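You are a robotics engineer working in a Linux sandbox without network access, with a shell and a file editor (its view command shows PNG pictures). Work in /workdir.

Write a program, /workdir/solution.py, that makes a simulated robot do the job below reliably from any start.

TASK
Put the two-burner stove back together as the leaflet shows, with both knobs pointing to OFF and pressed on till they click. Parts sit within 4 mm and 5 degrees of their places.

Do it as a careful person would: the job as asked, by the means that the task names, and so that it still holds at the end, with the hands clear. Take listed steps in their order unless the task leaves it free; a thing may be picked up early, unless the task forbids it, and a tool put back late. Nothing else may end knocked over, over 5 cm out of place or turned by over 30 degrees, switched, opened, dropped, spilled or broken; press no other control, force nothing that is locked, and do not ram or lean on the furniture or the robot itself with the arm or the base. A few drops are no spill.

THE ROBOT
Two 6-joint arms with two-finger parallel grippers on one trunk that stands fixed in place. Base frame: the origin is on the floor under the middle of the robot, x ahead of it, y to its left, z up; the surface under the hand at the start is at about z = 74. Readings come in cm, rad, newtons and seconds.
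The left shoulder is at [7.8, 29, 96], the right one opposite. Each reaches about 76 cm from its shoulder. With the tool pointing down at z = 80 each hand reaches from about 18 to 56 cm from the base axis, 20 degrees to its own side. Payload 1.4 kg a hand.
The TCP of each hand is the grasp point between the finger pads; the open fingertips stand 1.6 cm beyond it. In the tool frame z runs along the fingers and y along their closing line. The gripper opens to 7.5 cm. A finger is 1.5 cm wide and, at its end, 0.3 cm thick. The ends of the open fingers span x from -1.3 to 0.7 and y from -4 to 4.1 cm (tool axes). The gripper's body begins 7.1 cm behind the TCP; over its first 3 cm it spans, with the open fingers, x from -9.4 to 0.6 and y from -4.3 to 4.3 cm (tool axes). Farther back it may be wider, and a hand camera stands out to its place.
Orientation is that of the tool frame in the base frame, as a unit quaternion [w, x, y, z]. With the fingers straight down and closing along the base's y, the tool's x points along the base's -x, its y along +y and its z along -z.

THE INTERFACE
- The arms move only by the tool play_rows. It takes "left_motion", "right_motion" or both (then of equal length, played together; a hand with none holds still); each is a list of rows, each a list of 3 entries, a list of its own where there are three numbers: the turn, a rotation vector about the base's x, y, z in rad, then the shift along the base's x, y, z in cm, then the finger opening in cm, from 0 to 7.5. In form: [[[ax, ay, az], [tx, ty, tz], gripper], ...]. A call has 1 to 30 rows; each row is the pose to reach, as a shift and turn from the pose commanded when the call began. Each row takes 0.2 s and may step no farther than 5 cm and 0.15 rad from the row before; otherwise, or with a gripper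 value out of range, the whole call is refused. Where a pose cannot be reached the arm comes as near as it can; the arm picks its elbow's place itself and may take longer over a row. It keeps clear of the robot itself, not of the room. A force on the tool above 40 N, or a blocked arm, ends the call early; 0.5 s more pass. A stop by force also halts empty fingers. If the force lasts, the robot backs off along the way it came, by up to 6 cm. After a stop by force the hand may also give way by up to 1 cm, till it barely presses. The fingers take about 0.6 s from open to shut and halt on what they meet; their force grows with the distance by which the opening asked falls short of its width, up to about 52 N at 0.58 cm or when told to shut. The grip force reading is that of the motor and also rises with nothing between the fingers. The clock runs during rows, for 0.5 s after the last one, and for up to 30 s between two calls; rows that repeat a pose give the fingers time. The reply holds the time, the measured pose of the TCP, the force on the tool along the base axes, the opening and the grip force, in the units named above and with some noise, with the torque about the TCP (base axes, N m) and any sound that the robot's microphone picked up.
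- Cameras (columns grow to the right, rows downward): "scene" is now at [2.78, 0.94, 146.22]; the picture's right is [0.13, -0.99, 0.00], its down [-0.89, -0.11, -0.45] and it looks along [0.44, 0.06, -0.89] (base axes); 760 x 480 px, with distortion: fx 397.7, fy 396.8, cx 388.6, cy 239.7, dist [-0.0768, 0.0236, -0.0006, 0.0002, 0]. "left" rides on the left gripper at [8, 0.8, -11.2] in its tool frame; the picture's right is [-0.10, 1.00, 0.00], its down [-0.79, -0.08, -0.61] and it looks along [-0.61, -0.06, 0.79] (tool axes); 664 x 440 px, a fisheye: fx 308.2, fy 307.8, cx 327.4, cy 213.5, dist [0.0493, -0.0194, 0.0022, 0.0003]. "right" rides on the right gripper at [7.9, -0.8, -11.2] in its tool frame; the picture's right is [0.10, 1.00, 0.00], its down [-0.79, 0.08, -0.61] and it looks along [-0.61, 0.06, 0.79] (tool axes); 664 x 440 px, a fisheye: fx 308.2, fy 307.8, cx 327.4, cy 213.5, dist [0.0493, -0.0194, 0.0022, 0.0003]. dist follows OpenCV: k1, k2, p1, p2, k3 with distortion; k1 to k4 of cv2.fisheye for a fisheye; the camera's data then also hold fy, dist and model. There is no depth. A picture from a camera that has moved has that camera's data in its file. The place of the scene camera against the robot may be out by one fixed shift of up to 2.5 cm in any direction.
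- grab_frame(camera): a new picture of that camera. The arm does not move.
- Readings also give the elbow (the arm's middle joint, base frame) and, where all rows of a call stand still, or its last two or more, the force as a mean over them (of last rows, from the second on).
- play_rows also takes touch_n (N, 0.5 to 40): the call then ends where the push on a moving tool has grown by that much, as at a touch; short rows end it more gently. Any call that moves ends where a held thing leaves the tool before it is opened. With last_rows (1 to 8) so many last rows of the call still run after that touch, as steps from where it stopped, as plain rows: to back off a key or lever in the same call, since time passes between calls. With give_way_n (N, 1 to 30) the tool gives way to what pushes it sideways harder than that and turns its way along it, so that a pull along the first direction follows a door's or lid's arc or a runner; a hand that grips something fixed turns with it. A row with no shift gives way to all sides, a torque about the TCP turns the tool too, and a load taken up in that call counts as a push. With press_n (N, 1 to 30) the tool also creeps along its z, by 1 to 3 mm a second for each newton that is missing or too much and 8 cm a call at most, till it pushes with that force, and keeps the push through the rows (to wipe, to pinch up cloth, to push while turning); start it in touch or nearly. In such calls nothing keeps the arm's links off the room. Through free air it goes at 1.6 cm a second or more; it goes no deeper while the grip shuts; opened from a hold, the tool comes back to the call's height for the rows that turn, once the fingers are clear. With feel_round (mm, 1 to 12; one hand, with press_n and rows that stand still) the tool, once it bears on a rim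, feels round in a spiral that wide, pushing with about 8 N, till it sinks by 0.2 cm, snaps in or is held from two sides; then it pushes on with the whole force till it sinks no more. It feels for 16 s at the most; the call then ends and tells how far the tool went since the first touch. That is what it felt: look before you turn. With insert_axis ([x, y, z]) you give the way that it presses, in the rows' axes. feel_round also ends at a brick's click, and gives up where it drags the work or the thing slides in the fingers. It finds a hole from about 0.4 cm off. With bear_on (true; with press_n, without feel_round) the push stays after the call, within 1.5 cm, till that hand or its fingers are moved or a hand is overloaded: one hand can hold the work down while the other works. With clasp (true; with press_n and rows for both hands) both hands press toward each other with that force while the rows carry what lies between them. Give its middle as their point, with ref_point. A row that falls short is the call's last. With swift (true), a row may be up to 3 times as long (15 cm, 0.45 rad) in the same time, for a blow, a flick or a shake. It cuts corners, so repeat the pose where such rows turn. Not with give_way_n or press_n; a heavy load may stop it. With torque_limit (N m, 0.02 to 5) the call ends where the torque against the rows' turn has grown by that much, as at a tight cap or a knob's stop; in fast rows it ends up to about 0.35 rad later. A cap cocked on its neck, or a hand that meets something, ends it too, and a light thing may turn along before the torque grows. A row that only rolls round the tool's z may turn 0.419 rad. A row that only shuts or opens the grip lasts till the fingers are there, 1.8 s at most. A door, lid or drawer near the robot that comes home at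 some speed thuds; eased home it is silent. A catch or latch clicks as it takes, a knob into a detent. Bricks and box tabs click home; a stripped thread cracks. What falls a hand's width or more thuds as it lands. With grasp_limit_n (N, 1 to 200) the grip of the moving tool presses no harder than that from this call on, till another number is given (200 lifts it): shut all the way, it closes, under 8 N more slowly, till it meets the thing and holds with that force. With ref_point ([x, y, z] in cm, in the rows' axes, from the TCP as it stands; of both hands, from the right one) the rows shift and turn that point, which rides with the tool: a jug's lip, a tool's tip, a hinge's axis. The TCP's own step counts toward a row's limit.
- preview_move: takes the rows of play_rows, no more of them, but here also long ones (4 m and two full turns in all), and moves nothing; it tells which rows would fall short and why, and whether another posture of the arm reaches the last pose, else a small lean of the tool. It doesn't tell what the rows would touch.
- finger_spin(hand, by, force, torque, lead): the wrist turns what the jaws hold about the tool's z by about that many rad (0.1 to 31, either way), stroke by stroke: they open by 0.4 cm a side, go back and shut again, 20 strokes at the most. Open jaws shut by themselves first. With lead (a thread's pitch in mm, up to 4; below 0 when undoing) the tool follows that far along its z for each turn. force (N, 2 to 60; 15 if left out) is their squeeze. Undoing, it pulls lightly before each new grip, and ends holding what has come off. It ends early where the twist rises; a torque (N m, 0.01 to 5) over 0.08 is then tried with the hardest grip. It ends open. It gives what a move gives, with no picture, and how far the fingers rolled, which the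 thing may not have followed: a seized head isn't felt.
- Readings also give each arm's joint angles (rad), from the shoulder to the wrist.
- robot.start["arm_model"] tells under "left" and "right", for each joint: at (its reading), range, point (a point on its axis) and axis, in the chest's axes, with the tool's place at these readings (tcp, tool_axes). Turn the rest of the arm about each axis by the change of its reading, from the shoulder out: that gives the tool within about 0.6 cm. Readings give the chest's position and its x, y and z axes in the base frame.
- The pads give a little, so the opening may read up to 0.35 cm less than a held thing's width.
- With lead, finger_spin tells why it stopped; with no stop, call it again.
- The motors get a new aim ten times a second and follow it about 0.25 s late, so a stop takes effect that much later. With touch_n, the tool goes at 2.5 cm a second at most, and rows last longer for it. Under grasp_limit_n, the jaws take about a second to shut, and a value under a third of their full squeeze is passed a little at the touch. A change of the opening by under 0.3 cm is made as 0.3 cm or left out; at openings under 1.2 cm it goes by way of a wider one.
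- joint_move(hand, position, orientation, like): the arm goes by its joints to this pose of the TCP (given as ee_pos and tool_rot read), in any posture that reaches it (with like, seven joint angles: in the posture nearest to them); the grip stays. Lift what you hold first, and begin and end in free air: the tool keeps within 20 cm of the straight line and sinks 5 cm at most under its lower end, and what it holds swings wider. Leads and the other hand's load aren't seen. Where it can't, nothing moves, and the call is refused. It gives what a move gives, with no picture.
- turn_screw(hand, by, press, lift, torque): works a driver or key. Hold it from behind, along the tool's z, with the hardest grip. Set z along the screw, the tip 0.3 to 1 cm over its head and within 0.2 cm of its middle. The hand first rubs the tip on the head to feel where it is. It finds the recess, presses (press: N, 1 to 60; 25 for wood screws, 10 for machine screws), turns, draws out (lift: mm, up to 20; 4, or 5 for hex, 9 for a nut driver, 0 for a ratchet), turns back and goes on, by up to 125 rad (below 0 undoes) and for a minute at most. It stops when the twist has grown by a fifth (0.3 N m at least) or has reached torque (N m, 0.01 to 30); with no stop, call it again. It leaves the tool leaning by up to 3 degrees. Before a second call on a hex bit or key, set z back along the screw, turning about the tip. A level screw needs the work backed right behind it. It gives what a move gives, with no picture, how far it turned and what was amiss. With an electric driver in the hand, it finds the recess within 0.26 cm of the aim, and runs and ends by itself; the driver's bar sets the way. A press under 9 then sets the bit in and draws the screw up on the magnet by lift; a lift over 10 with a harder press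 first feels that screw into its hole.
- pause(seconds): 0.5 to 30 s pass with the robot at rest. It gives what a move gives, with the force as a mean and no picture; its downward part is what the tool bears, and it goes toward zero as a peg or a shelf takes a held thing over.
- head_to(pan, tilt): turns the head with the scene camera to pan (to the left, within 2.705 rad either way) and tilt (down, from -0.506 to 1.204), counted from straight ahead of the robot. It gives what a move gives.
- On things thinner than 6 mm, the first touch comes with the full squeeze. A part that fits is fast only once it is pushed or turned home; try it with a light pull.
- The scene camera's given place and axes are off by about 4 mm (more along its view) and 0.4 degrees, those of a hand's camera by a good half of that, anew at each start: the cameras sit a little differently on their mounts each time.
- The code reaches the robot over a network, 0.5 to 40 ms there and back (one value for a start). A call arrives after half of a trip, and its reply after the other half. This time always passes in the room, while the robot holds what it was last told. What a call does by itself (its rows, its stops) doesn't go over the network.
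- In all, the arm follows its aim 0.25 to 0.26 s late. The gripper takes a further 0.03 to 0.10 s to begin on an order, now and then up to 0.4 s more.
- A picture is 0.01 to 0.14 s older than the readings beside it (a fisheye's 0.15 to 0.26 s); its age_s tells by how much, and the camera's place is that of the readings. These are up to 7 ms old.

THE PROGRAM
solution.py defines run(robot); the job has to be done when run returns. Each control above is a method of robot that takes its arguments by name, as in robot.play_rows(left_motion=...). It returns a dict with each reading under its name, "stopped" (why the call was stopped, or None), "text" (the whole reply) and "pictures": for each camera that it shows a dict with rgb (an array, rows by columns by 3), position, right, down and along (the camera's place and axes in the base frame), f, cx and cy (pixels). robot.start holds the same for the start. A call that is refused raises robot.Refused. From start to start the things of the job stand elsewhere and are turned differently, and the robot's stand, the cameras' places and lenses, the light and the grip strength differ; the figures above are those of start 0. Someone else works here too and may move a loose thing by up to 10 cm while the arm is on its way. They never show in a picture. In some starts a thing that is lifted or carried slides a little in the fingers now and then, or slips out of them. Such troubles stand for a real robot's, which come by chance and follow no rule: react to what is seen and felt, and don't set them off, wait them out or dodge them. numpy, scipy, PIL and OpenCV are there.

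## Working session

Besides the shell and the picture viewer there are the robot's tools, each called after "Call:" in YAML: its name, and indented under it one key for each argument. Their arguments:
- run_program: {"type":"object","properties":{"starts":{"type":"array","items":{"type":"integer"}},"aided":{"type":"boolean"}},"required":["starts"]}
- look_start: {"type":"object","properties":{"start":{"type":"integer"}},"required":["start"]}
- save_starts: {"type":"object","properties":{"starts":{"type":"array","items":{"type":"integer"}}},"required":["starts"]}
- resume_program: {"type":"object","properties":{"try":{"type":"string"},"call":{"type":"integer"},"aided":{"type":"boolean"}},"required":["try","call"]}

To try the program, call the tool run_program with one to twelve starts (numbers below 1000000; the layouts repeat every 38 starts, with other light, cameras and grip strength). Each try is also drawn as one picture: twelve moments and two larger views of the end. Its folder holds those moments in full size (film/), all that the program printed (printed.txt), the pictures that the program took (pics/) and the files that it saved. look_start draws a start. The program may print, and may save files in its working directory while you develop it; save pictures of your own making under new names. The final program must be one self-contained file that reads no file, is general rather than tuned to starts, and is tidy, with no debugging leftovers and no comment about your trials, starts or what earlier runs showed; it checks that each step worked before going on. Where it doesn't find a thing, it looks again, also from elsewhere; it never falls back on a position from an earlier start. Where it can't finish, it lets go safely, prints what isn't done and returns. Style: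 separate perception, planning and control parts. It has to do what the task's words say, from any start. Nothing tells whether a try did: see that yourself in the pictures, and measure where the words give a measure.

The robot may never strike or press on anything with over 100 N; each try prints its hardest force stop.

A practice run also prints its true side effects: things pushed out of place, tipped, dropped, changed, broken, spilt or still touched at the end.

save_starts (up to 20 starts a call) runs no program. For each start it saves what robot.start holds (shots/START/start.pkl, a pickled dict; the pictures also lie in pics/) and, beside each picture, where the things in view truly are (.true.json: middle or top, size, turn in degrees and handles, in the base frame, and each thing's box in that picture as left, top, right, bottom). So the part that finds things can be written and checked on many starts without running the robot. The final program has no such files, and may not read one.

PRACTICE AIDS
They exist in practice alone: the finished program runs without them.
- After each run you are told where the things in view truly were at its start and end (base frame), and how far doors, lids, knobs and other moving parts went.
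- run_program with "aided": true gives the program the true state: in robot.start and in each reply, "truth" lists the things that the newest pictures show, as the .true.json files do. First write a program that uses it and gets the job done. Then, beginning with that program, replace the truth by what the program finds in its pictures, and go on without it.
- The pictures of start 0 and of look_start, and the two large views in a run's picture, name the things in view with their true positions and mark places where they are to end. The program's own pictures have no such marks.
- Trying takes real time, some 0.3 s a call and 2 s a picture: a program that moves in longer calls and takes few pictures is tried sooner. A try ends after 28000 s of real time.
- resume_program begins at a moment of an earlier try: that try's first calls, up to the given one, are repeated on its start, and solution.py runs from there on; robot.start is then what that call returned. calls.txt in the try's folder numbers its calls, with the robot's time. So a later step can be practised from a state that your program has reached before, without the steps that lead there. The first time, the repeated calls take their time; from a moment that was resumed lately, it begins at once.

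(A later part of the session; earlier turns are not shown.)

```bash
cd /workdir; mkdir -p dev; cat > dev/tab.py <<'E'
import json,pickle,glob,sys
short={'two-burner stove':'ST','drip pan':'pan','large burner cup':'Lcup','small burner cup':'Scup','large flame ring':'Lring','small flame ring':'Sring','large burner cap':'Lcap','small burner cap':'Scap','pan support':'sup','stove knob':'knob'}
for i in sorted(int(x.split('/')[1]) for x in glob.glob('shots/*')):
    d=pickle.load(open(f'shots/{i}/start.pkl','rb'))
    p=d['pictures']['scene']
    seen={};other=set()
    for f in glob.glob(f'shots/{i}/pics/*.true.json'):
        for t in json.load(open(f))['things']:
            if t['name'] in short and 'centre' in t: seen[(short[t['name']],tuple(t['centre']))]=t
            else: other.add(t['name']+str(t.get('centre')))
    s=' '.join(f"{k[0]}({k[1][0]:.0f},{k[1][1]:.0f}"+(f",y{t['yaw']:.0f}" if k[0] in('ST','sup') else '')+(f",t{t['tilt']}" if t.get('tilt') else '')+")" for k,t in sorted(seen.items()))
    print(i,'cam',p['position'].round(0),int(p['f']),'L',[round(v) for v in d['left_ee_pos']],'R',[round(v) for v in d['right_ee_pos']],s)
E
python3 dev/tab.py
```

```text
0 cam [  3.   1. 146.] 397 L [30, 15, 102] R [27, -5, 99] Lcap(38,-25) Lcup(58,-27) Lring(47,38) ST(38,7,y-93) Scap(38,40) Scup(58,41) Sring(47,-25) knob(27,-29) knob(29,40) pan(31,56) pan(32,-40) sup(51,-41,y-91) sup(52,56,y-90)
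1 cam [  3.   0. 147.] 395 L [32, 11, 99] R [35, -27, 99] Lcap(31,-34) Lcup(73,-32) Lring(52,30) ST(43,-3,y-89) Scap(41,28) Scup(60,27) Sring(53,-38) knob(31,-42) knob(33,33) pan(36,47) pan(38,-52) sup(56,46,y-88) sup(56,-52,y-89)
2 cam [  4.  -0. 147.] 431 L [27, 45, 102] R [25, -47, 99] Lcap(48,-30) Lcup(66,-28) Lring(56,36) ST(50,2,y-87) Scap(45,33) Scup(66,36) Sring(57,-30) knob(38,-34) knob(38,31) pan(42,-50,t1) pan(43,50) sup(62,-46,y-90) sup(62,50,y-90)
3 cam [  3.  -1. 146.] 382 L [30, 40, 99] R [29, -27, 103] Lcap(38,-42) Lcup(58,-39) Lring(49,22,t2) ST(43,-8,y-88) Scap(36,22) Scup(59,25) Sring(47,-40) knob(27,-40) knob(29,29) pan(32,-56) pan(32,42) sup(52,-56,y-90) sup(52,41,y-90)
4 cam [  5.  -1. 148.] 312 L [25, 27, 82] R [30, -15, 99] Lcap(43,-35) Lring(50,30) ST(44,-3,y-90) Scap(40,35) Scup(62,33) Sring(52,-32,t4) knob(33,32) knob(36,-36) pan(35,-54,t1) pan(37,46) sup(56,46,y-88) sup(57,-51,y-90)
5 cam [  3.   0. 147.] 360 L [24, 49, 99] R [28, -43, 99] Lcap(45,-25) Lcup(65,-23) Lring(54,41) ST(45,8,y-91) Scap(42,46) Scup(64,44) Sring(52,-25) knob(33,43) knob(35,-29) pan(37,-40) pan(40,58) sup(56,-41,y-94) sup(59,57,y-92)
6 cam [  3.  -0. 147.] 379 L [27, 6, 99] R [30, -26, 102] Lcap(39,-40) Lcup(64,-40) Lring(52,24) ST(48,-8,y-89) Scap(44,26) Scup(60,21) Sring(56,-42) knob(30,-43) knob(34,22) pan(36,-58) pan(39,41) sup(53,-57,y-1) sup(58,40,y-92)
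7 cam [  4.   1. 147.] 379 L [22, 51, 99] R [27, -5, 99] Lcap(43,-20) Lcup(60,-23) Lring(52,44) ST(41,12,y-89) Scap(42,47) Scup(61,40) Sring(52,-19) knob(32,46) knob(34,-23) pan(37,64) pan(38,-36) sup(57,-36,y-90) sup(57,60,y-90)
8 cam [  4.   1. 148.] 313 L [30, 25, 99] R [29, -42, 99] Lcap(48,-20) Lcup(71,-17) Lring(59,46) ST(50,12,y-90) Scap(49,48) Scup(69,42) Sring(59,-17) knob(36,-20) knob(38,48) pan(41,-36,t1) pan(42,60) sup(61,62,y-86) sup(62,-35,y-89)
9 cam [  3.   0. 146.] 314 L [29, 16, 99] R [32, -11, 99] Lcap(33,-30) Lcup(53,-32) Lring(48,35) ST(40,1,y-90) Scap(37,37) Scup(56,35) Sring(65,-30) knob(26,-29) knob(28,33) pan(32,53) pan(32,-45) sup(52,-46,y-90) sup(52,51,y-88)
10 cam [  3.   1. 146.] 425 L [33, 22, 99] R [27, -5, 102] Lcap(37,-20) Lcup(49,-22) Lring(44,47) ST(38,13,y-90) Scap(35,48) Scup(50,46) Sring(59,-19,t12) knob(23,45) knob(30,-24) pan(26,62) pan(29,-38) sup(45,62,y-88) sup(47,-36,y-91)
11 cam [  3.  -0. 147.] 427 L [30, 15, 102] R [27, -44, 99] Lcap(43,-25) Lcup(69,-22,t5) Lring(53,41) ST(45,6,y-91) Scap(42,43) Scup(62,43) Sring(54,-22) knob(34,41) knob(36,-29) pan(36,-44) pan(38,56) sup(57,-41,y-90) sup(57,56,y-90)
12 cam [  3.   0. 146.] 385 L [26, 8, 99] R [29, -17, 99] Lcap(35,-34) Lcup(64,-34,t5) Lring(47,29) ST(40,-3,y-90) Scap(38,25,t4) Scup(59,27) Sring(55,-36) knob(28,-38) knob(28,30) pan(32,48) pan(33,-48) sup(52,-51,y-90) sup(52,45,y-90)
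13 cam [  3.   1. 147.] 366 L [31, 13, 99] R [26, -47, 99] Lcap(38,-31) Lcup(48,-31) Lring(47,32) ST(44,2,y-91) Scap(38,34) Sring(68,-32) knob(29,34) knob(29,-30) pan(30,50) pan(32,-46) sup(51,-47,y-91) sup(52,50,y-90)
14 cam [  3.  -1. 147.] 379 L [30, 15, 99] R [28, -44, 99] Lcap(43,-29) Lcup(58,-22) Lring(53,42) ST(44,7,y-90) Scap(42,44) Scup(64,41) Sring(72,-19) knob(34,-26) knob(35,47) pan(38,-42) pan(39,57) sup(57,-41,y-89) sup(58,56,y-94)
15 cam [  4.  -0. 147.] 342 L [27, 5, 99] R [30, -25, 103] Lcap(49,-40) Lcup(78,-44) Lring(57,24) ST(50,-8,y-87) Scap(47,21,t4) Scup(67,24) Sring(57,-40) knob(39,-40) knob(39,24) pan(43,-59) pan(43,40) sup(62,-56,y-90) sup(62,40,y-90)
16 cam [  3.   1. 146.] 374 L [28, 43, 99] R [24, -49, 103] Lcap(54,-35) Lcup(76,-31) Lring(58,28,t2) ST(50,-3,y-90) Scap(48,31) Scup(68,31) Sring(76,-39) knob(37,-40) knob(39,29) pan(43,-52) pan(46,48) sup(62,-52,y-91) sup(64,46,y-95)
17 cam [  3.   0. 147.] 411 L [27, 45, 102] R [30, -14, 99] Lcap(42,-31) Lcup(65,-29) Lring(53,32) ST(46,2,y-88) Scap(40,32) Scup(62,36) Sring(52,-30) knob(33,34) knob(35,-33) pan(36,-46) pan(37,50) sup(56,50,y-90) sup(57,-46,y-88)
18 cam [  3.  -0. 146.] 415 L [28, 43, 99] R [33, -21, 99] Lcap(38,-33) Lcup(55,-33) Lring(49,31) ST(43,-3,y-90) Scap(41,30) Scup(58,31) Sring(47,-35) knob(28,-35) knob(29,34) pan(30,-50) pan(36,48) sup(51,-51,y-91) sup(55,47,y-95)
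19 cam [  4.   0. 148.] 319 L [30, 15, 99] R [26, -47, 99] Lcap(44,-30) Lcup(62,-28) Lring(54,36) ST(43,3,y-88) Scap(46,38) Scup(63,36) Sring(52,-32) knob(33,39) knob(37,-36) pan(38,51) pan(39,-49) sup(57,-46,y-93) sup(57,52,y-86)
20 cam [  3.   1. 146.] 345 L [21, 52, 99] R [30, -40, 99] Lcap(39,-19) Lcup(57,-20) Lring(48,46) ST(40,12,y-90) Scap(39,51) Scup(56,43) Sring(48,-22) knob(29,46) knob(30,-19) pan(30,-34) pan(33,62) sup(52,62,y-87) sup(52,-37,y-92)
21 cam [  2.  -1. 146.] 394 L [25, 48, 99] R [28, -44, 99] Lcap(48,-25) Lcup(64,-23) Lring(57,39) ST(51,7,y-94) Scap(48,39) Scup(65,38) Sring(57,-25) knob(37,38) knob(40,-24) pan(42,-43) pan(43,55) sup(62,-40,y-90) sup(62,55,y-90)
22 cam [  3.   1. 147.] 316 L [26, 46, 99] R [26, -10, 103] Lcap(41,-30) Lcup(75,-27) Lring(53,37) ST(47,2,y-90) Scap(43,34) Scup(64,30) Sring(53,-31) knob(32,34) knob(33,-35) pan(37,-46) pan(37,51) sup(56,-45,y-88) sup(57,50,y-90)
23 cam [  3.  -0. 146.] 343 L [26, 7, 99] R [34, -27, 99] Lcap(39,-36) Lcup(68,-33) Lring(47,30) ST(36,-3,y-90) Scap(36,29) Scup(57,28) Sring(55,-33) knob(27,31) knob(27,-38) pan(30,48) pan(34,-51) sup(51,46,y-88) sup(52,-51,y-90)
24 cam [  3.  -0. 147.] 375 L [27, 2, 99] R [32, -30, 103] Lcap(39,-42) Lcup(59,-38) Lring(47,24) ST(38,-9,y-90) Scap(38,29) Scup(59,22) Sring(47,-41) knob(26,26) knob(28,-40) pan(33,-57) pan(36,44) sup(52,-57,y-91) sup(54,41,y-98)
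25 cam [  4.  -1. 147.] 359 L [30, 40, 99] R [31, -24, 99] Lcap(35,-44) Lcup(73,-35) Lring(48,26) ST(40,-8,y-90) Scap(38,23) Scup(59,21) Sring(54,-42) knob(26,-44) knob(29,23) pan(32,41) pan(35,-58) sup(52,-56,y-90) sup(52,40,y-3)
```

```bash
cd /workdir; cat > dev/base.py <<'E'
import numpy as np, pickle, time
from scipy.spatial.transform import Rotation as Rot
def quat2R(q): return Rot.from_quat([q[1],q[2],q[3],q[0]]).as_matrix()
def R2quat(R):
    q=Rot.from_matrix(R).as_quat(); return [float(q[3]),float(q[0]),float(q[1]),float(q[2])]
def rv(v): return Rot.from_rotvec(v).as_matrix()
def logR(R): return Rot.from_matrix(R).as_rotvec()
DOWN=np.diag([-1.,1,-1])
def orient(yaw=0,tilt=0,roll=0):
    return rv([0,0,np.radians(yaw)])@rv([0,-np.radians(tilt),0])@DOWN@rv([0,0,np.radians(roll)])
class Bot:
    def __init__(s,robot):
        s.r=robot; s.last=robot.start; s.log=[]
        s.cmd={h:s.pose(h) for h in('left','right')}; s.grip={h:s.last[h+'_gripper_width'] for h in s.cmd}
    def pose(s,h): return np.array(s.last[h+'_ee_pos'],float),quat2R(s.last[h+'_tool_rot'])
    def call(s,name,**k):
        r=getattr(s.r,name)(**k)
        if 'left_ee_pos' in r: s.last=r
        s.log.append((name,k,{a:b for a,b in r.items()},{h:(p.copy(),R.copy()) for h,(p,R) in s.cmd.items()}))
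        return r
    def move(s,h,p,R=None,g=None,step=3.,**k):
        p0,R0=s.cmd[h]; p=np.array(p,float); R=R0 if R is None else R
        if g is not None: s.grip[h]=g
        d=p-p0; w=logR(R@R0.T)
        n=int(max(1,np.ceil(np.linalg.norm(d)/step),np.ceil(np.linalg.norm(w)/0.12)))
        if n>30:
            s.move(h,p0+d/2,rv(w/2)@R0,step=step,**k); return s.move(h,p,R,step=step,**k)
        rows=[[list(map(float,w*i/n)),list(map(float,d*i/n)),float(s.grip[h])] for i in range(1,n+1)]
        s.cmd[h]=(p,R)
        r=s.call('play_rows',**{h+'_motion':rows},**k)
        pm,Rm=s.pose(h)
        print(h,'to',p.round(2),'err',(pm-p).round(2),np.degrees(logR(Rm@R.T)).round(1),'F',r[h+'_contact_force'],'stop',r['stopped'],list(r.get('pictures',{})))
        return r
    def pic(s,c): return s.call('grab_frame',camera=c)['pictures'][c]
    def save(s): pickle.dump(s.log,open('log.pkl','wb'))
E
cat dev/base.py > solution.py; cat >> solution.py <<'E'
def run(robot):
    b=Bot(robot)
    r=b.move('left',[35,35,100]); print(r['text']); print(r.keys())
    r=b.call('grab_frame',camera='left'); print(r['text']); print(r.keys()); print(r.get('truth'))
    # leaflet
    b.move('left',[50,12,104],orient(-15,25)); b.pic('left')
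    b.move('left',[62,10,108],orient(-15,40)); b.pic('left')
    b.move('left',[62,10,98],orient(-15,40)); b.pic('left')
    b.move('left',[62,-2,98],orient(-25,40)); b.pic('left')
    b.move('left',[62,-2,108],orient(-25,40)); b.pic('left')
    b.move('left',[50,14,90],orient(-15,10)); b.pic('left')
    b.move('left',[44,8,88],orient(-15,10)); b.pic('left')
    b.move('left',[50,33,86],orient(0,10)); b.pic('left')
    b.move('left',[62,35,84],orient(0,25)); b.pic('left')
    b.move('left',[68,36,82],orient(0,35)); b.pic('left')
    b.move('left',[62,50,90],orient(15,30)); b.pic('left')
    b.move('left',[47,50,86],orient(15,10)); b.pic('left')
    b.move('left',[41,31,81],orient(0,0)); b.pic('left')
    b.pic('scene')
    b.save()
E
```

```text
(no output)
```

Call:
run_program:
  starts: [2]
  aided: true

```text
start 2: the program ran to its end; ended at 23 s after 29 calls; force stops 3, the hardest at 51 N; side effects: none; picture: runs/004_start2/film.png
truly, at the start (base frame, cm): two-burner stove middle [49.8, 2.1, 77.7], turned -87.0 degrees; drip pan middle [43.2, 50.0, 75.0], turned -90.0 degrees; large burner cup middle [66.1, -28.5, 75.4], turned 6.0 degrees; large flame ring middle [56.2, 35.5, 75.2], turned 65.0 degrees; large burner cap middle [48.2, -30.1, 75.0], turned -90.0 degrees; pan support middle [62.0, 49.8, 77.0], turned -90.0 degrees; drip pan middle [41.7, -49.7, 75.1], turned 94.0 degrees; small burner cup middle [66.3, 36.0, 75.4], turned 81.0 degrees; small flame ring middle [57.4, -30.1, 75.2], turned -90.0 degrees; small burner cap middle [45.4, 32.9, 75.0], turned 25.0 degrees; pan support middle [62.0, -45.8, 77.0], turned -90.0 degrees; stove knob middle [38.1, 31.0, 75.5], turned 131.0 degrees; stove knob middle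 [37.5, -33.7, 75.5], turned 110.0 degrees; blue stove tray middle [53.0, -40.5, 74.6], turned -90.0 degrees; green stove tray middle [53.0, 44.5, 74.6], turned -90.0 degrees
truly, at the end (base frame, cm): two-burner stove middle [49.8, 3.2, 77.7], turned -88.0 degrees; drip pan middle [43.2, 50.0, 75.0], turned -90.0 degrees; large burner cup middle [66.1, -28.5, 75.4], turned 6.0 degrees; large flame ring middle [56.2, 35.5, 75.2], turned 65.0 degrees; large burner cap middle [48.2, -30.1, 75.0], turned -90.0 degrees; pan support middle [62.0, 49.8, 77.0], turned -90.0 degrees; drip pan middle [41.7, -49.7, 75.1], turned 94.0 degrees; small burner cup middle [66.3, 36.0, 75.4], turned 81.0 degrees; small flame ring middle [57.4, -30.1, 75.2], turned -90.0 degrees; small burner cap middle [45.4, 32.9, 75.0], turned 25.0 degrees; pan support middle [62.0, -45.8, 77.0], turned -90.0 degrees; stove knob middle [38.1, 31.0, 75.5], turned 131.0 degrees; stove knob middle [37.5, -33.7, 75.5], turned 110.0 degrees; blue stove tray middle [53.0, -40.5, 74.6], turned -90.0 degrees; green stove tray middle [53.0, 44.5, 74.6], turned -90.0 degrees
.0], 'size': [17.0, 17.0, 5.2], 'yaw': -90.0, 'tilt': 0, 'foot_top_z': [74.4, 79.6]}, {'name': 'stove knob', 'centre': [38.1, 31.0, 75.5], 'size': [3.6, 3.4, 2.3], 'yaw': 131.0, 'tilt': 0, 'foot_top_z': [74.4, 76.7]}, {'name': 'stove knob', 'centre': [37.5, -33.7, 75.5], 'size': [3.6, 3.4, 2.3], 'yaw': 110.0, 'tilt': 0, 'foot_top_z': [74.4, 76.7]}, {'name': 'green stove tray', 'centre': [53.0, 44.5, 74.6], 'size': [32.0, 39.0, 1.2], 'yaw': -90.0, 'tilt': 0, 'foot_top_z': [74.0, 75.2]}, {'name': 'blue stove tray', 'centre': [53.0, -40.5, 74.6], 'size': [32.0, 39.0, 1.2], 'yaw': -90.0, 'tilt': 0, 'foot_top_z': [74.0, 75.2]}]
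left to [ 50.  12. 104.] err [ 0.04 -0.02  0.02] [-0.1  0.2 -0.2] F [5.5, -2.7, 2.8] stop None []
left to [ 62.  10. 108.] err [-8.65  1.11 -3.29] [ 2.1  9.6 -0.1] F [1.5, -0.7, -1.7] stop None []
left to [62. 10. 98.] err [-9.64  1.57 -3.13] [ 2.9 11.6  0. ] F [5.1, -1.8, 0.8] stop None []
left to [62. -2. 98.] err [-9.37  1.54 -3.05] [ 4.6 10.3 -0.1] F [-5.4, 3.1, -1.4] stop None []
left to [ 62.  -2. 108.] err [ -9.94   1.83 -12.01] [ 5.4 11.5 -0.2] F [0.9, -0.7, -2.1] stop None []
left to [50. 14. 90.] err [-7.78 -0.84 -8.13] [-1.4  6.1 -0.4] F [-1.7, -0.2, 5.6] stop stopped in row 9 (left hand): the force on the tool passed its limit at 51 N (the readings are from after the stop); the commanded pose is now the measured one []
left to [44.  8. 88.] err [-2.82  3.29 -5.74] [ 3.5 -0.9 -0.7] F [1.9, 0.8, 5.9] stop stopped in row 3 (left hand): the force on the tool passed its limit at 40 N (the readings are from after the stop); the commanded pose is now the measured one []
left to [50. 33. 86.] err [ -7.01 -15.28  -2.56] [-26.5   5.5  -2.1] F [-0.8, 0.3, 0.0] stop stopped in row 8 (left hand): the force on the tool passed its limit at 42 N (the readings are from after the stop); the commanded pose is now the measured one []
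left to [62. 35. 84.] err [-14.85 -15.75  -1.11] [-27.3  25.1  -1.6] F [-11.8, 2.2, 31.7] stop None []
left to [68. 36. 82.] err [-21.81 -17.07   1.44] [-28.7  37.5  -3. ] F [0.2, 0.1, 0.9] stop stopped in row 1 (left hand): the arm was blocked (hand on something outside); the commanded pose is now the measured one []
left to [62. 50. 90.] err [-20.76 -16.82   0.91] [-35.8  26.2  -1.5] F [4.0, 0.9, -0.6] stop None []
left to [47. 50. 86.] err [-20.76 -16.97   0.93] [-34.9  26.8   7.9] F [2.0, 0.4, -1.1] stop None []
left to [41. 31. 81.] err [-20.63 -16.48   0.73] [-24.6  34.9  12.1] F [-0.9, 1.2, 1.2] stop None []
```

```bash
cd /workdir; ls runs/004_start2 runs/004_start2/pics; head -c 3500 runs/004_start2/printed.txt; echo; cat runs/004_start2/calls.txt | head -20; python3 -c "
import pickle
L=pickle.load(open('runs/004_start2/log.pkl','rb'))
for i in (4,6): print(L[i][2]['text']); print()
"
```

```text
runs/004_start2:
calls.txt
film
film.png
log.pkl
pics
printed.txt
solution.py

runs/004_start2/pics:
000_left.json
000_left.png
000_right.json
000_right.png
000_scene.json
000_scene.png
002_left.json
002_left.png
004_left.json
004_left.png
007_left.json
007_left.png
009_left.json
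009_left.png
011_left.json
011_left.png
013_left.json
013_left.png
016_left.json
016_left.png
018_left.json
018_left.png
020_left.json
020_left.png
023_left.json
023_left.png
025_left.json
025_left.png
027_left.json
027_left.png
029_left.json
029_left.png
032_left.json
032_left.png
033_scene.json
033_scene.png
left to [ 35.  35. 100.] err [-0.06 -0.16  0.05] [-0.2  0.  -0.2] F [-3.4, -1.1, -1.4] stop None []
time_s: 1.6
left_ee_pos: [34.94, 34.84, 100.05]
left_tool_rot: [0.0, 0.0, 1.0, 0.002]
left_contact_force: [-3.4, -1.1, -1.4]
left_ft_torque: [-0.05, 0.01, -0.01]
left_gripper_width: 7.5
left_finger_force: 0.0
left_joint angles: [-0.143, 0.251, 0.0, 1.459, 1.429, 1.574, -0.143]
left_elbow: [14.51, 31.22, 121.6]
right_ee_pos: [25.45, -47.07, 98.71]
right_tool_rot: [-0.002, 0.001, 1.0, -0.004]
right_contact_force: [0.0, 0.2, 0.0]
right_ft_torque: [0.0, 0.03, 0.01]
right_gripper_width: 7.5
right_finger_force: 0.1
right_joint angles: [-0.616, 0.079, 0.0, 1.717, 1.344, 1.58, -0.614]
right_elbow: [9.29, -32.4, 122.32]
left joints allow a turn about the tool's z of: [1.92, -2.269]
chest position: [0.0, -0.01, 96.01]
chest axes: [[1.0, 0.0, 0.0], [0.0, 1.0, 0.0], [0.0, 0.0, 1.0]]
head pan, tilt: [-0.033, 0.988]
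dict_keys(['stopped', 'text', 'time_s', 'left_ee_pos', 'left_tool_rot', 'left_contact_force', 'left_ft_torque', 'left_gripper_width', 'left_finger_force', 'left_joint angles', 'left_elbow', 'right_ee_pos', 'right_tool_rot', 'right_contact_force', 'right_ft_torque', 'right_gripper_width', 'right_finger_force', 'right_joint angles', 'right_elbow', "left joints allow a turn about the tool's z of", 'chest position', 'chest axes', 'head pan, tilt', 'truth', 'pictures'])
taken
dict_keys(['stopped', 'text', 'taken', 'truth', 'pictures'])
[{'name': 'two-burner stove', 'centre': [49.8, 2.1, 77.7], 'size': [47.0, 28.8, 7.4], 'yaw': -87.0, 'tilt': 0, 'foot_top_z': [74.0, 81.4]}, {'name': 'drip pan', 'centre': [43.2, 50.0, 75.0], 'size': [14.4, 14.4, 1.2], 'yaw': -90.0, 'tilt': 0, 'foot_top_z': [74.4, 75.6]}, {'name': 'large burner cup', 'centre': [66.1, -28.5, 75.4], 'size': [5.8, 5.8, 2.1], 'yaw': 6.0, 'tilt': 0, 'foot_top_z': [74.4, 76.5]}, {'name': 'large flame ring', 'centre': [56.2, 35.5, 75.2], 'size': [6.0, 6.0, 1.7], 'yaw': 65.0, 'tilt': 0, 'foot_top_z': [74.4, 76.1]}, {'name': 'large burner cap', 'centre': [48.2, -30.1, 75.0], 'size': [6.2, 6.2, 1.2], 'yaw': -90.0, 'tilt': 0, 'foot_top_z': [74.4, 75.6]}, {'name': 'pan support', 'centre': [62.0, 49.8, 77.0], 'size': [17.0, 17.0, 5.2], 'yaw': -90.0, 'tilt': 0, 'foot_top_z': [74.4, 79.6]}, {'name': 'drip pan', 'centre': [41.7, -49.7, 75.1], 'size': [14.4, 14.4, 1.2], 'yaw': 94.0, 'tilt': 1, 'foot_top_z': [74.4, 75.8]}, {'name': 'small burner cup', 'centre': [66.3, 36.0, 75.4], 'size': [4.6, 4.6, 2.1], 'yaw': 81.0, 'tilt': 0, 'foot_top_z': [74.4, 76.5]}, {'name': 'small flame ring', 'centre': [57.4, -30.1, 75.2], 'size': [4.8, 4.8, 1.7], 'yaw': -90.0, 'tilt': 0, 'foot_top_z': [74.4, 76.1]}, {'name': 'small burner cap', 'centre':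 [45.4, 32.9, 75.0], 'size': [5.0, 5.0, 1.2], 'yaw': 25.0, 'tilt': 0, 'foot_top_z': [74.4, 75.6]}, {'name': 'pan support', 'centre': [62.0, -45.8, 77.0], 'size': [17.0, 17.0, 5.2], 'yaw': -90.0, 'tilt': 0, 'foot_top_z': [74.4, 79.6]}, {'name': 'stove knob', 'centre': [38.1, 31.0, 75.5], 'size': [3.6, 3.4, 2.3], 'yaw': 131.0, 'tilt': 0, 'foot_top_z': [74.4, 76.7]}, {'name': 'stove knob', 'centre': [37.5, -33.7, 75.5], 'size': [3.6, 3.4, 2.3], 'yaw': 110.0, 'tilt': 0, 'foot_top_z': [74.4, 76.7]}, {'name': 'green stove tray', 'centre': [53.0, 44.5, 74.6], 'size': [32.0, 39.0, 1.2], 'yaw': -90.0, 'tilt': 0, 'foot_top_z': [74.0, 75.2]}, {'name': 'blue stove tray', 'centre': [53.0, -40.5, 74.6], 'size': [32.0, 39.0, 1.2], 'yaw': -90.0, 'tilt': 0, 'foot_top_z': [74.0, 75.2]}]
lef
1 1.6 s play_rows
2 1.6 s grab_frame
3 4.3 s play_rows
4 4.3 s grab_frame
5 5.3 s play_rows
6 5.3 s grab_frame
7 6.6 s play_rows
8 6.6 s grab_frame
9 8.0 s play_rows
10 8.0 s grab_frame
11 8.7 s play_rows
12 8.7 s grab_frame
13 11.8 s play_rows
14 11.8 s grab_frame
15 13.3 s play_rows
16 13.3 s grab_frame
17 15.3 s play_rows
18 15.3 s grab_frame
19 16.9 s play_rows
20 17.0 s grab_frame
time_s: 5.3
left_ee_pos: [53.35, 11.11, 104.71]
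left_tool_rot: [0.258, 0.125, 0.957, -0.038]
left_contact_force: [1.5, -0.7, -1.7]
left_ft_torque: [-0.12, -0.27, 0.02]
left_gripper_width: 7.5
left_finger_force: 0.1
left_joint angles: [0.389, 0.901, 0.0, 0.26, 1.457, 1.628, 0.112]
left_elbow: [27.0, 21.4, 112.41]
left hand out of reach, approached as far as the arm can: row 2 (row 2: joint 4 at its end (1 is at the shoulder); short by 2.7 cm and 0.052 rad)
right_ee_pos: [25.45, -47.07, 98.71]
right_tool_rot: [-0.002, 0.001, 1.0, -0.004]
right_contact_force: [-0.3, 0.4, -0.4]
right_ft_torque: [-0.01, -0.02, 0.01]
right_gripper_width: 7.5
right_finger_force: 0.1
right_joint angles: [-0.616, 0.079, 0.0, 1.717, 1.344, 1.58, -0.614]
right_elbow: [9.29, -32.4, 122.32]
left joints allow a turn about the tool's z of: [0.349, -0.175]
chest position: [0.0, -0.01, 96.01]
chest axes: [[1.0, 0.0, 0.0], [0.0, 1.0, 0.0], [0.0, 0.0, 1.0]]
head pan, tilt: [-0.033, 0.988]

time_s: 6.6
left_ee_pos: [52.36, 11.57, 94.87]
left_tool_rot: [0.24, 0.126, 0.962, -0.033]
left_contact_force: [5.1, -1.8, 0.8]
left_ft_torque: [0.04, 0.05, -0.02]
left_gripper_width: 7.5
left_finger_force: 0.1
left_joint angles: [0.387, 0.62, 0.0, 1.164, 0.873, 1.628, 0.113]
left_elbow: [22.09, 23.4, 117.51]
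right_ee_pos: [25.45, -47.07, 98.71]
right_tool_rot: [-0.002, 0.001, 1.0, -0.004]
right_contact_force: [0.0, -0.4, -0.9]
right_ft_torque: [0.01, 0.0, 0.0]
right_gripper_width: 7.5
right_finger_force: 0.0
right_joint angles: [-0.616, 0.079, 0.0, 1.717, 1.344, 1.58, -0.614]
right_elbow: [9.29, -32.4, 122.32]
left joints allow a turn about the tool's z of: [2.269, -1.92]
chest position: [0.0, -0.01, 96.01]
chest axes: [[1.0, 0.0, 0.0], [0.0, 1.0, 0.0], [0.0, 0.0, 1.0]]
head pan, tilt: [-0.033, 0.988]
```

View /workdir/runs/004_start2/film.png

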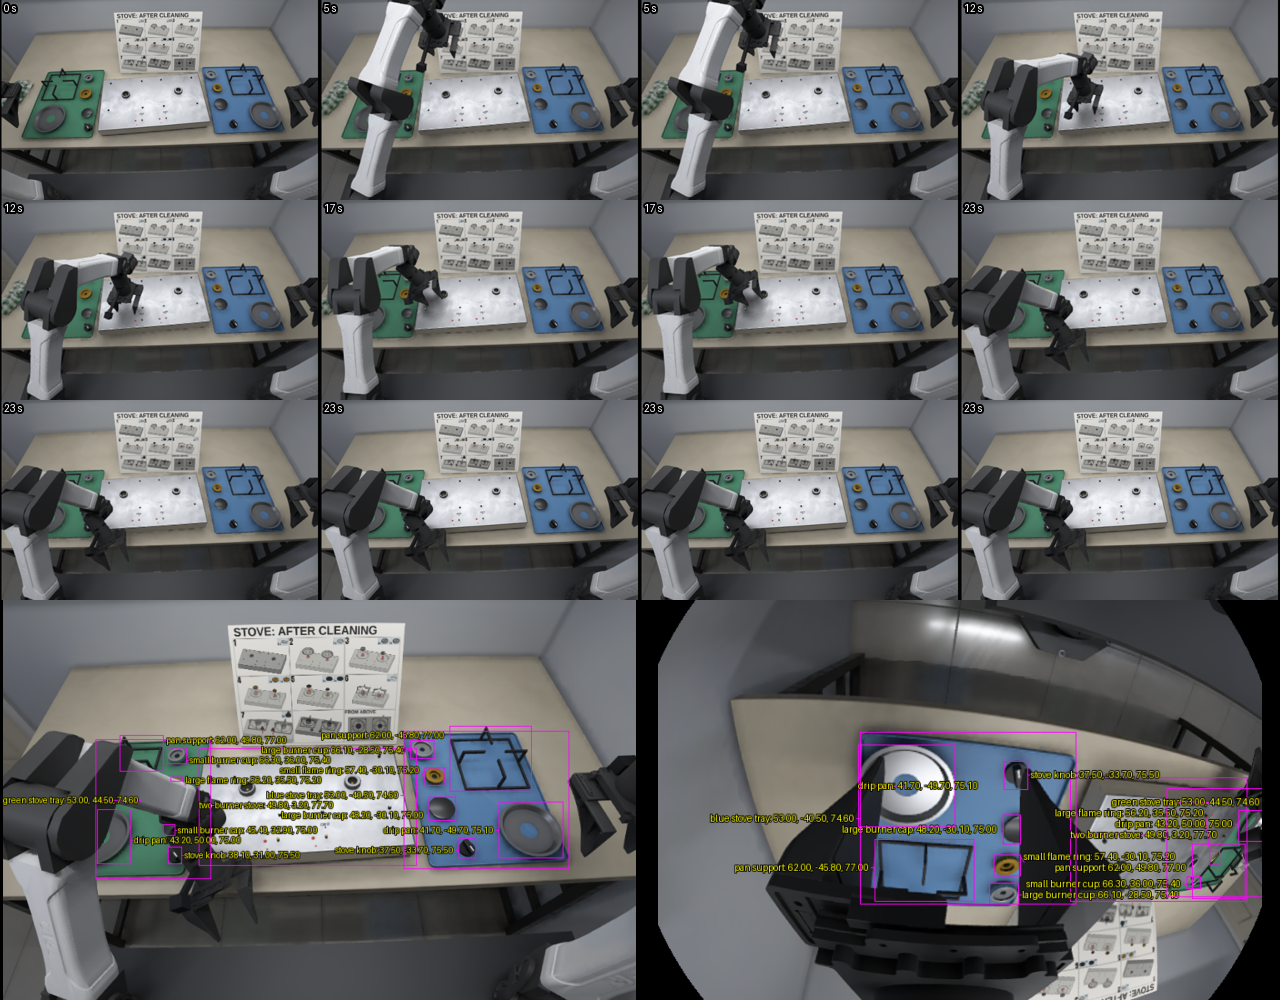

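```bash
cd /workdir; python3 -c "
import cv2,numpy as np
ims=[cv2.imread(f'runs/004_start2/pics/{i}_left.png')[::-1,::-1] for i in ('004','007','009','013')]
cv2.imwrite('/tmp/a.png',np.vstack([np.hstack(ims[i:i+2]) for i in (0,2)]))
"
```

```text
(no output)
```

View /tmp/a.png

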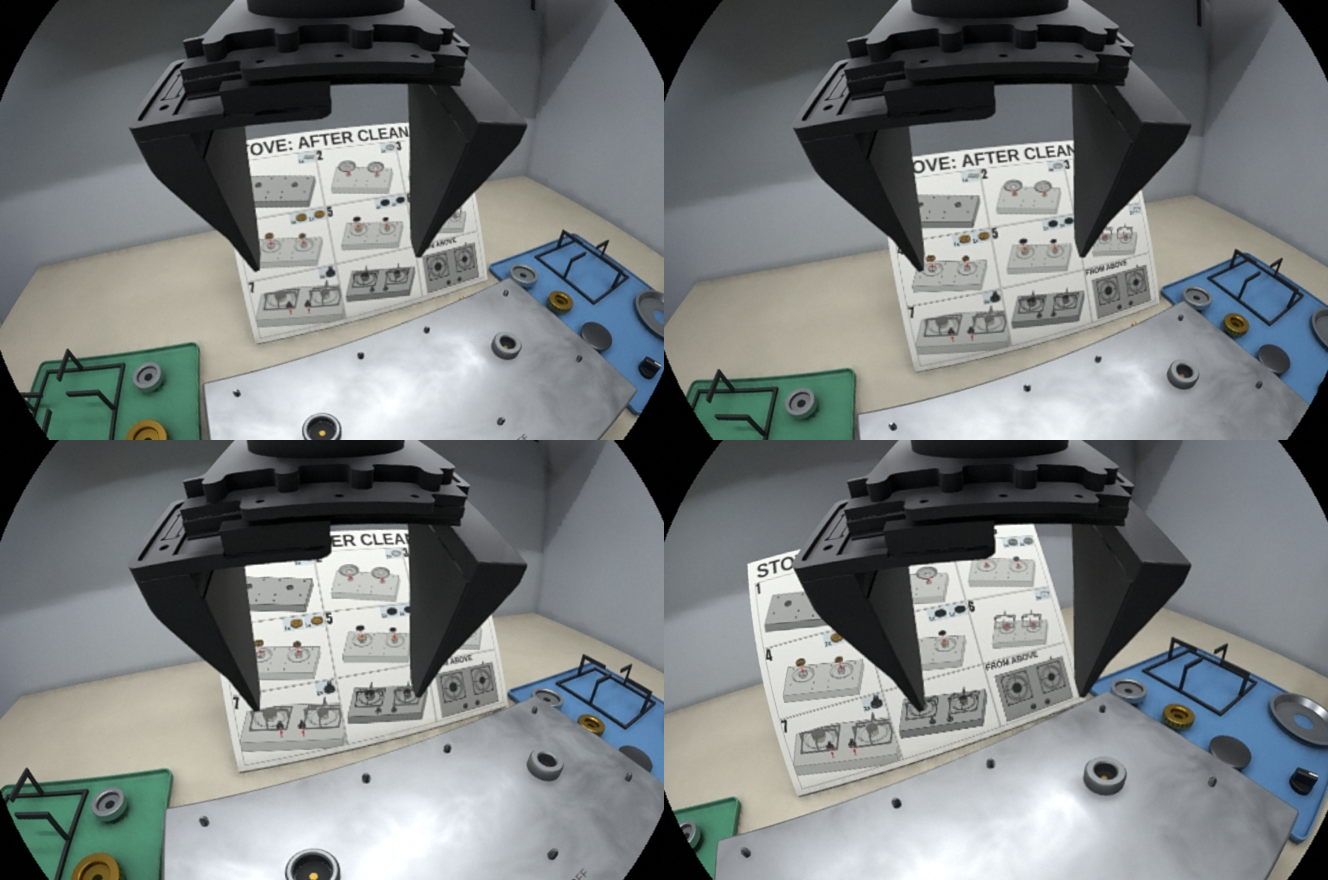

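```bash
cd /workdir; cat > dev/base.py <<'E'
import numpy as np, pickle, time
from scipy.spatial.transform import Rotation as Rot
def quat2R(q): return Rot.from_quat([q[1],q[2],q[3],q[0]]).as_matrix()
def R2quat(R):
    q=Rot.from_matrix(R).as_quat(); return [float(q[3]),float(q[0]),float(q[1]),float(q[2])]
def rv(v): return Rot.from_rotvec(v).as_matrix()
def logR(R): return Rot.from_matrix(R).as_rotvec()
DOWN=np.diag([-1.,1,-1])
def orient(yaw=0,tilt=0,roll=0):
    return rv([0,0,np.radians(yaw)])@rv([0,-np.radians(tilt),0])@DOWN@rv([0,0,np.radians(roll)])
BASE={'left':np.array([6.,30,96]),'right':np.array([6.,-30,96])}
L0,L1,L2,A2,L3,L4,OX=2.0,26.4,25.22,0.2406,7.4,16.65,4.35
LO=np.array([-2.583,-1.536,0.035,-1.536,0.035,-2.059]);HI=np.array([3.019,2.059,3.054,1.536,3.107,2.059])
def ik(h,p,R):
    w=np.asarray(p,float)-L4*R[:,2]-OX*R[:,0]-BASE[h]
    az=np.arctan2(w[1],w[0]); e=np.array([np.cos(az),np.sin(az),0]); n=np.array([-e[1],e[0],0])
    z=R[:,2]; pitch=np.arctan2(z@e,z[2])%(2*np.pi); u=e*np.sin(pitch)+np.array([0,0,1.])*np.cos(pitch)
    r=w@e-L3*np.sin(pitch)-L0; hh=w[2]-L3*np.cos(pitch)
    c=(r*r+hh*hh-L1*L1-L2*L2)/(2*L1*L2)
    if abs(c)>1: return None
    b=np.arccos(c); j2=np.arctan2(r,hh)-np.arctan2(L2*np.sin(b),L1+L2*c); j3=b+A2
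    a5=np.cross(n,u); y0=np.cross(z,a5)
    return np.array([az,j2,j3,pitch-j2-j3,np.pi/2+np.arcsin(np.clip(z@n,-1,1)),np.arctan2(R[:,0]@y0,R[:,0]@a5)])
def ok(h,p,R):
    q=ik(h,p,R); return q is not None and (q>LO+.03).all() and (q<HI-.03).all() and q[2]>0.4
def radial(h,p,tilt=0,roll=0):
    d=np.array(p,float)-BASE[h]; return orient(np.degrees(np.arctan2(d[1],d[0])),tilt,roll)
class Bot:
    def __init__(s,robot):
        s.r=robot; s.last=robot.start; s.log=[]
        s.cmd={h:s.pose(h) for h in('left','right')}; s.grip={h:s.last[h+'_gripper_width'] for h in s.cmd}
    def pose(s,h): return np.array(s.last[h+'_ee_pos'],float),quat2R(s.last[h+'_tool_rot'])
    def call(s,name,**k):
        r=getattr(s.r,name)(**k)
        if 'left_ee_pos' in r: s.last=r
        s.log.append((name,k,{a:b for a,b in r.items()},{h:(p.copy(),R.copy()) for h,(p,R) in s.cmd.items()}))
        return r
    def move(s,h,p,R=None,g=None,step=3.,hold=0,**k):
        p0,R0=s.cmd[h]; p=np.array(p,float); R=R0 if R is None else R
        if g is not None: s.grip[h]=g
        d=p-p0; w=logR(R@R0.T)
        n=int(max(1,np.ceil(np.linalg.norm(d)/step),np.ceil(np.linalg.norm(w)/0.12)))
        for i in range(1,n+1):
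            if not ok(h,p0+d*i/n,rv(w*i/n)@R0) and (i==n or ok(h,p0,R0)): print('UNREACHABLE',h,p,i,n,ik(h,p0+d*i/n,rv(w*i/n)@R0)); return None
        if n+hold>30:
            s.move(h,p0+d/2,rv(w/2)@R0,step=step,**k); return s.move(h,p,R,step=step,hold=hold,**k)
        rows=[[list(map(float,w*i/n)),list(map(float,d*i/n)),float(s.grip[h])] for i in list(range(1,n+1))+[n]*hold]
        s.cmd[h]=(p,R)
        r=s.call('play_rows',**{h+'_motion':rows},**k)
        pm,Rm=s.pose(h)
        print(h,'to',p.round(2),'err',(pm-p).round(2),np.degrees(logR(Rm@R.T)).round(1),'F',r[h+'_contact_force'],'w',r[h+'_gripper_width'],r[h+'_finger_force'],'stop',r['stopped'],[l for l in r['text'].split('\n') if 'reach' in l or 'sound' in l or 'hear' in l])
        if r['stopped'] or 'out of reach' in r['text']: s.cmd[h]=(pm,Rm)
        return r
    def pic(s,c): return s.call('grab_frame',camera=c)['pictures'][c]
    def save(s): pickle.dump(s.log,open('log.pkl','wb'))
E
cat > /tmp/t.py <<'E'
import sys; sys.path.insert(0,'dev')
from base import *
for i in range(6):
    d=pickle.load(open(f'shots/{i}/start.pkl','rb'))
    for h in ('left','right'):
        print(ik(h,d[h+'_ee_pos'],quat2R(d[h+'_tool_rot'])).round(3),np.delete(d[h+'_joint angles'],2))
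L=pickle.load(open('runs/004_start2/log.pkl','rb'))
for l in L:
    d=l[2]
    if 'left_ee_pos' in d: h='left';print(ik(h,d[h+'_ee_pos'],quat2R(d[h+'_tool_rot'])).round(3),np.delete(d[h+'_joint angles'],2))
import json
for i in (0,10,23,24):
  for f in ('scene','left','right'):
    print(i,[t for t in json.load(open(f'shots/{i}/pics/000_{f}.true.json'))['things'] if 'leaf' in t['name']])
E
python3 /tmp/t.py
```

```text
[-0.495  0.205  1.425  1.51   1.576 -0.491] [0.494 0.208 1.422 1.51  1.576 0.49 ]
[0.775 0.311 1.431 1.394 1.568 0.771] [0.775 0.311 1.431 1.395 1.573 0.771]
[-0.572  0.324  1.413  1.398  1.575 -0.568] [0.571 0.326 1.412 1.398 1.574 0.567]
[0.085 0.236 1.527 1.374 1.576 0.083] [0.086 0.239 1.524 1.375 1.566 0.082]
[0.545 0.083 1.568 1.487 1.578 0.541] [-0.543  0.084  1.567  1.487  1.578 -0.539]
[-0.617  0.078  1.717  1.346  1.562 -0.615] [-0.616  0.079  1.717  1.344  1.58  -0.614]
[0.337 0.103 1.696 1.339 1.578 0.331] [-0.337  0.105  1.695  1.34   1.578 -0.332]
[0.12  0.034 1.574 1.529 1.576 0.116] [0.12  0.037 1.571 1.531 1.566 0.115]
[-0.723  0.233  2.5    0.576  2.234  0.031] [ 0.724  0.236  2.496  0.576  2.234 -0.03 ]
[0.482 0.168 1.61  1.368 1.566 0.476] [0.482 0.169 1.609 1.368 1.576 0.475]
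[0.697 0.061 1.733 1.345 1.58  0.691] [-0.695  0.061  1.733  1.344  1.58  -0.689]
[-0.463  0.082  1.715  1.344  1.56  -0.457] [-0.464  0.084  1.714  1.344  1.581 -0.457]
[0.142 0.25  1.461 1.43  1.575 0.142] [-0.143  0.251  1.459  1.429  1.574 -0.143]
[-0.396  0.701  0.638  1.373  1.622 -0.119] [0.396 0.703 0.632 1.375 1.623 0.119]
[-0.388  0.858  0.345  1.414  1.627 -0.113] [0.389 0.901 0.26  1.457 1.628 0.112]
[-0.387  0.616  1.171  0.868  1.627 -0.113] [0.387 0.62  1.164 0.873 1.628 0.113]
[-0.589  0.98   0.532  1.133  1.641 -0.134] [0.588 0.983 0.527 1.136 1.641 0.133]
[-0.59   1.064  0.315  1.291  1.64  -0.134] [0.59  1.096 0.25  1.325 1.641 0.134]
[-0.403  0.702  1.517  0.838  1.53  -0.14 ] [0.403 0.703 1.515 0.838 1.529 0.14 ]
[-0.507  0.626  1.623  0.737  1.671 -0.219] [0.506 0.628 1.62  0.74  1.67  0.218]
[-0.118  0.607  1.69   0.706  1.12  -0.154] [0.119 0.607 1.688 0.705 1.122 0.155]
[-0.065  0.831  1.335  0.934  1.104 -0.15 ] [0.065 0.833 1.332 0.935 1.103 0.15 ]
[-0.065  0.827  1.334  0.98   1.083 -0.166] [0.065 0.829 1.33  0.983 1.084 0.166]
[ 0.308  0.576  1.457  1.204  1.102 -0.032] [-0.307  0.579  1.454  1.206  1.101  0.031]
[0.443 0.468 1.962 1.216 1.18  0.1  ] [-0.443  0.471  1.96   1.216  1.178 -0.099]
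[-0.286  0.553  2.202  0.842  0.961 -0.362] [0.286 0.555 2.201 0.841 0.96  0.363]
0 [{'name': 'stove leaflet', 'centre': [69.8, 11.0, 87.3], 'size': [42.0, 19.3, 26.5], 'yaw': -85.0, 'tilt': 0, 'foot_top_z': [74.0, 100.5], 'box': [331, 3, 503, 157]}]
0 [{'name': 'stove leaflet', 'centre': [69.8, 11.0, 87.3], 'size': [42.0, 19.3, 26.5], 'yaw': -85.0, 'tilt': 0, 'foot_top_z': [74.0, 100.5], 'box': [203, 227, 422, 418]}]
0 [{'name': 'stove leaflet', 'centre': [69.8, 11.0, 87.3], 'size': [42.0, 19.3, 26.5], 'yaw': -85.0, 'tilt': 0, 'foot_top_z': [74.0, 100.5], 'box': [273, 269, 528, 458]}]
10 [{'name': 'stove leaflet', 'centre': [64.5, 12.0, 87.3], 'size': [42.0, 19.3, 26.5], 'yaw': -90.0, 'tilt': 0, 'foot_top_z': [74.0, 100.5], 'box': [263, -10, 469, 165]}]
10 [{'name': 'stove leaflet', 'centre': [64.5, 12.0, 87.3], 'size': [42.0, 19.3, 26.5], 'yaw': -90.0, 'tilt': 0, 'foot_top_z': [74.0, 100.5], 'box': [124, 224, 421, 436]}]
10 [{'name': 'stove leaflet', 'centre': [64.5, 12.0, 87.3], 'size': [42.0, 19.3, 26.5], 'yaw': -90.0, 'tilt': 0, 'foot_top_z': [74.0, 100.5], 'box': [280, 248, 535, 447]}]
23 [{'name': 'stove leaflet', 'centre': [69.6, -3.5, 87.3], 'size': [42.0, 19.3, 26.5], 'yaw': -92.0, 'tilt': 0, 'foot_top_z': [74.0, 100.5], 'box': [287, 32, 484, 163]}]
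23 [{'name': 'stove leaflet', 'centre': [69.6, -3.5, 87.3], 'size': [42.0, 19.3, 26.5], 'yaw': -92.0, 'tilt': 0, 'foot_top_z': [74.0, 100.5], 'box': [123, 269, 385, 460]}]
23 [{'name': 'stove leaflet', 'centre': [69.6, -3.5, 87.3], 'size': [42.0, 19.3, 26.5], 'yaw': -92.0, 'tilt': 0, 'foot_top_z': [74.0, 100.5], 'box': [327, 236, 586, 453]}]
24 []
24 []
24 []
```

```bash
cd /workdir; cat dev/base.py > solution.py; cat >> solution.py <<'E'
def run(robot):
    b=Bot(robot)
    def go(h,p,t=0,roll=0,pic=True):
        if b.move(h,p,radial(h,p,t,roll)) and pic: b.pic(h)
    def go2(h,p,R,pic=True):
        if b.move(h,p,R) and pic: b.pic(h)
    go('right',[30,-35,98],pic=False)
    for y in (25,12,0):
        go2('left',[54 if y else 50,y,96],orient(-10,22))
    for y in (0,12,25):
        go2('left',[54 if y else 51,y,85.5],orient(-10,20))
    go('left',[47,25,85]); go('left',[47,25,86],30); go('left',[34,18,86],0);  go('left',[32,18,84],0);go('left',[34,18,84],25)
    go('left',[45,2,86],0);go('left',[45,2,86],30)
    go('left',[40,40,90],0,pic=False)
    go('left',[52,46,80],0);go('left',[56,47,80],30);go('left',[46,47,80],0);go('left',[40,48,80],30);go('left',[27,45,80],0)
    go('left',[30,62,84],0); go('left',[47,62,88],10);go('left',[50,64,84],30)
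    go('left',[35,45,98],0,pic=False)
    go('right',[52,-22,80],0);go('right',[54,-22,80],30);go('right',[40,-21,80],0);go('right',[42,-21,80],30);go('right',[33,-24,80],0);go('right',[34,-24,79],30)
    go('right',[35,-38,85],25);go('right',[50,-36,90],5)
    b.pic('scene')
    b.save()
E
cat > dev/mont.py <<'E'
import cv2,numpy as np,sys,glob
# usage: mont.py run cols scale crop(x0,y0,x1,y1|-) ids...
run,cols,sc,crop=sys.argv[1],int(sys.argv[2]),float(sys.argv[3]),sys.argv[4]
ims=[]
for i in sys.argv[5:]:
    f=glob.glob(f'/workdir/runs/{run}*/pics/{int(i):03d}_*.png')[0]
    im=cv2.imread(f)
    if 'scene' not in f: im=np.ascontiguousarray(im[::-1,::-1])
    else: im=cv2.resize(im,(664,440))
    if crop!='-':
        x0,y0,x1,y1=map(int,crop.split(',')); im=im[y0:y1,x0:x1]
    im=cv2.resize(im,None,fx=sc,fy=sc,interpolation=cv2.INTER_CUBIC if sc>1 else cv2.INTER_AREA)
    cv2.putText(im,i,(5,18),0,0.6,(0,255,255),2); ims.append(im)
while len(ims)%cols: ims.append(ims[0]*0)
cv2.imwrite('/tmp/a.png',np.vstack([np.hstack(ims[i:i+cols]) for i in range(0,len(ims),cols)]))
E
```

```text
(no output)
```

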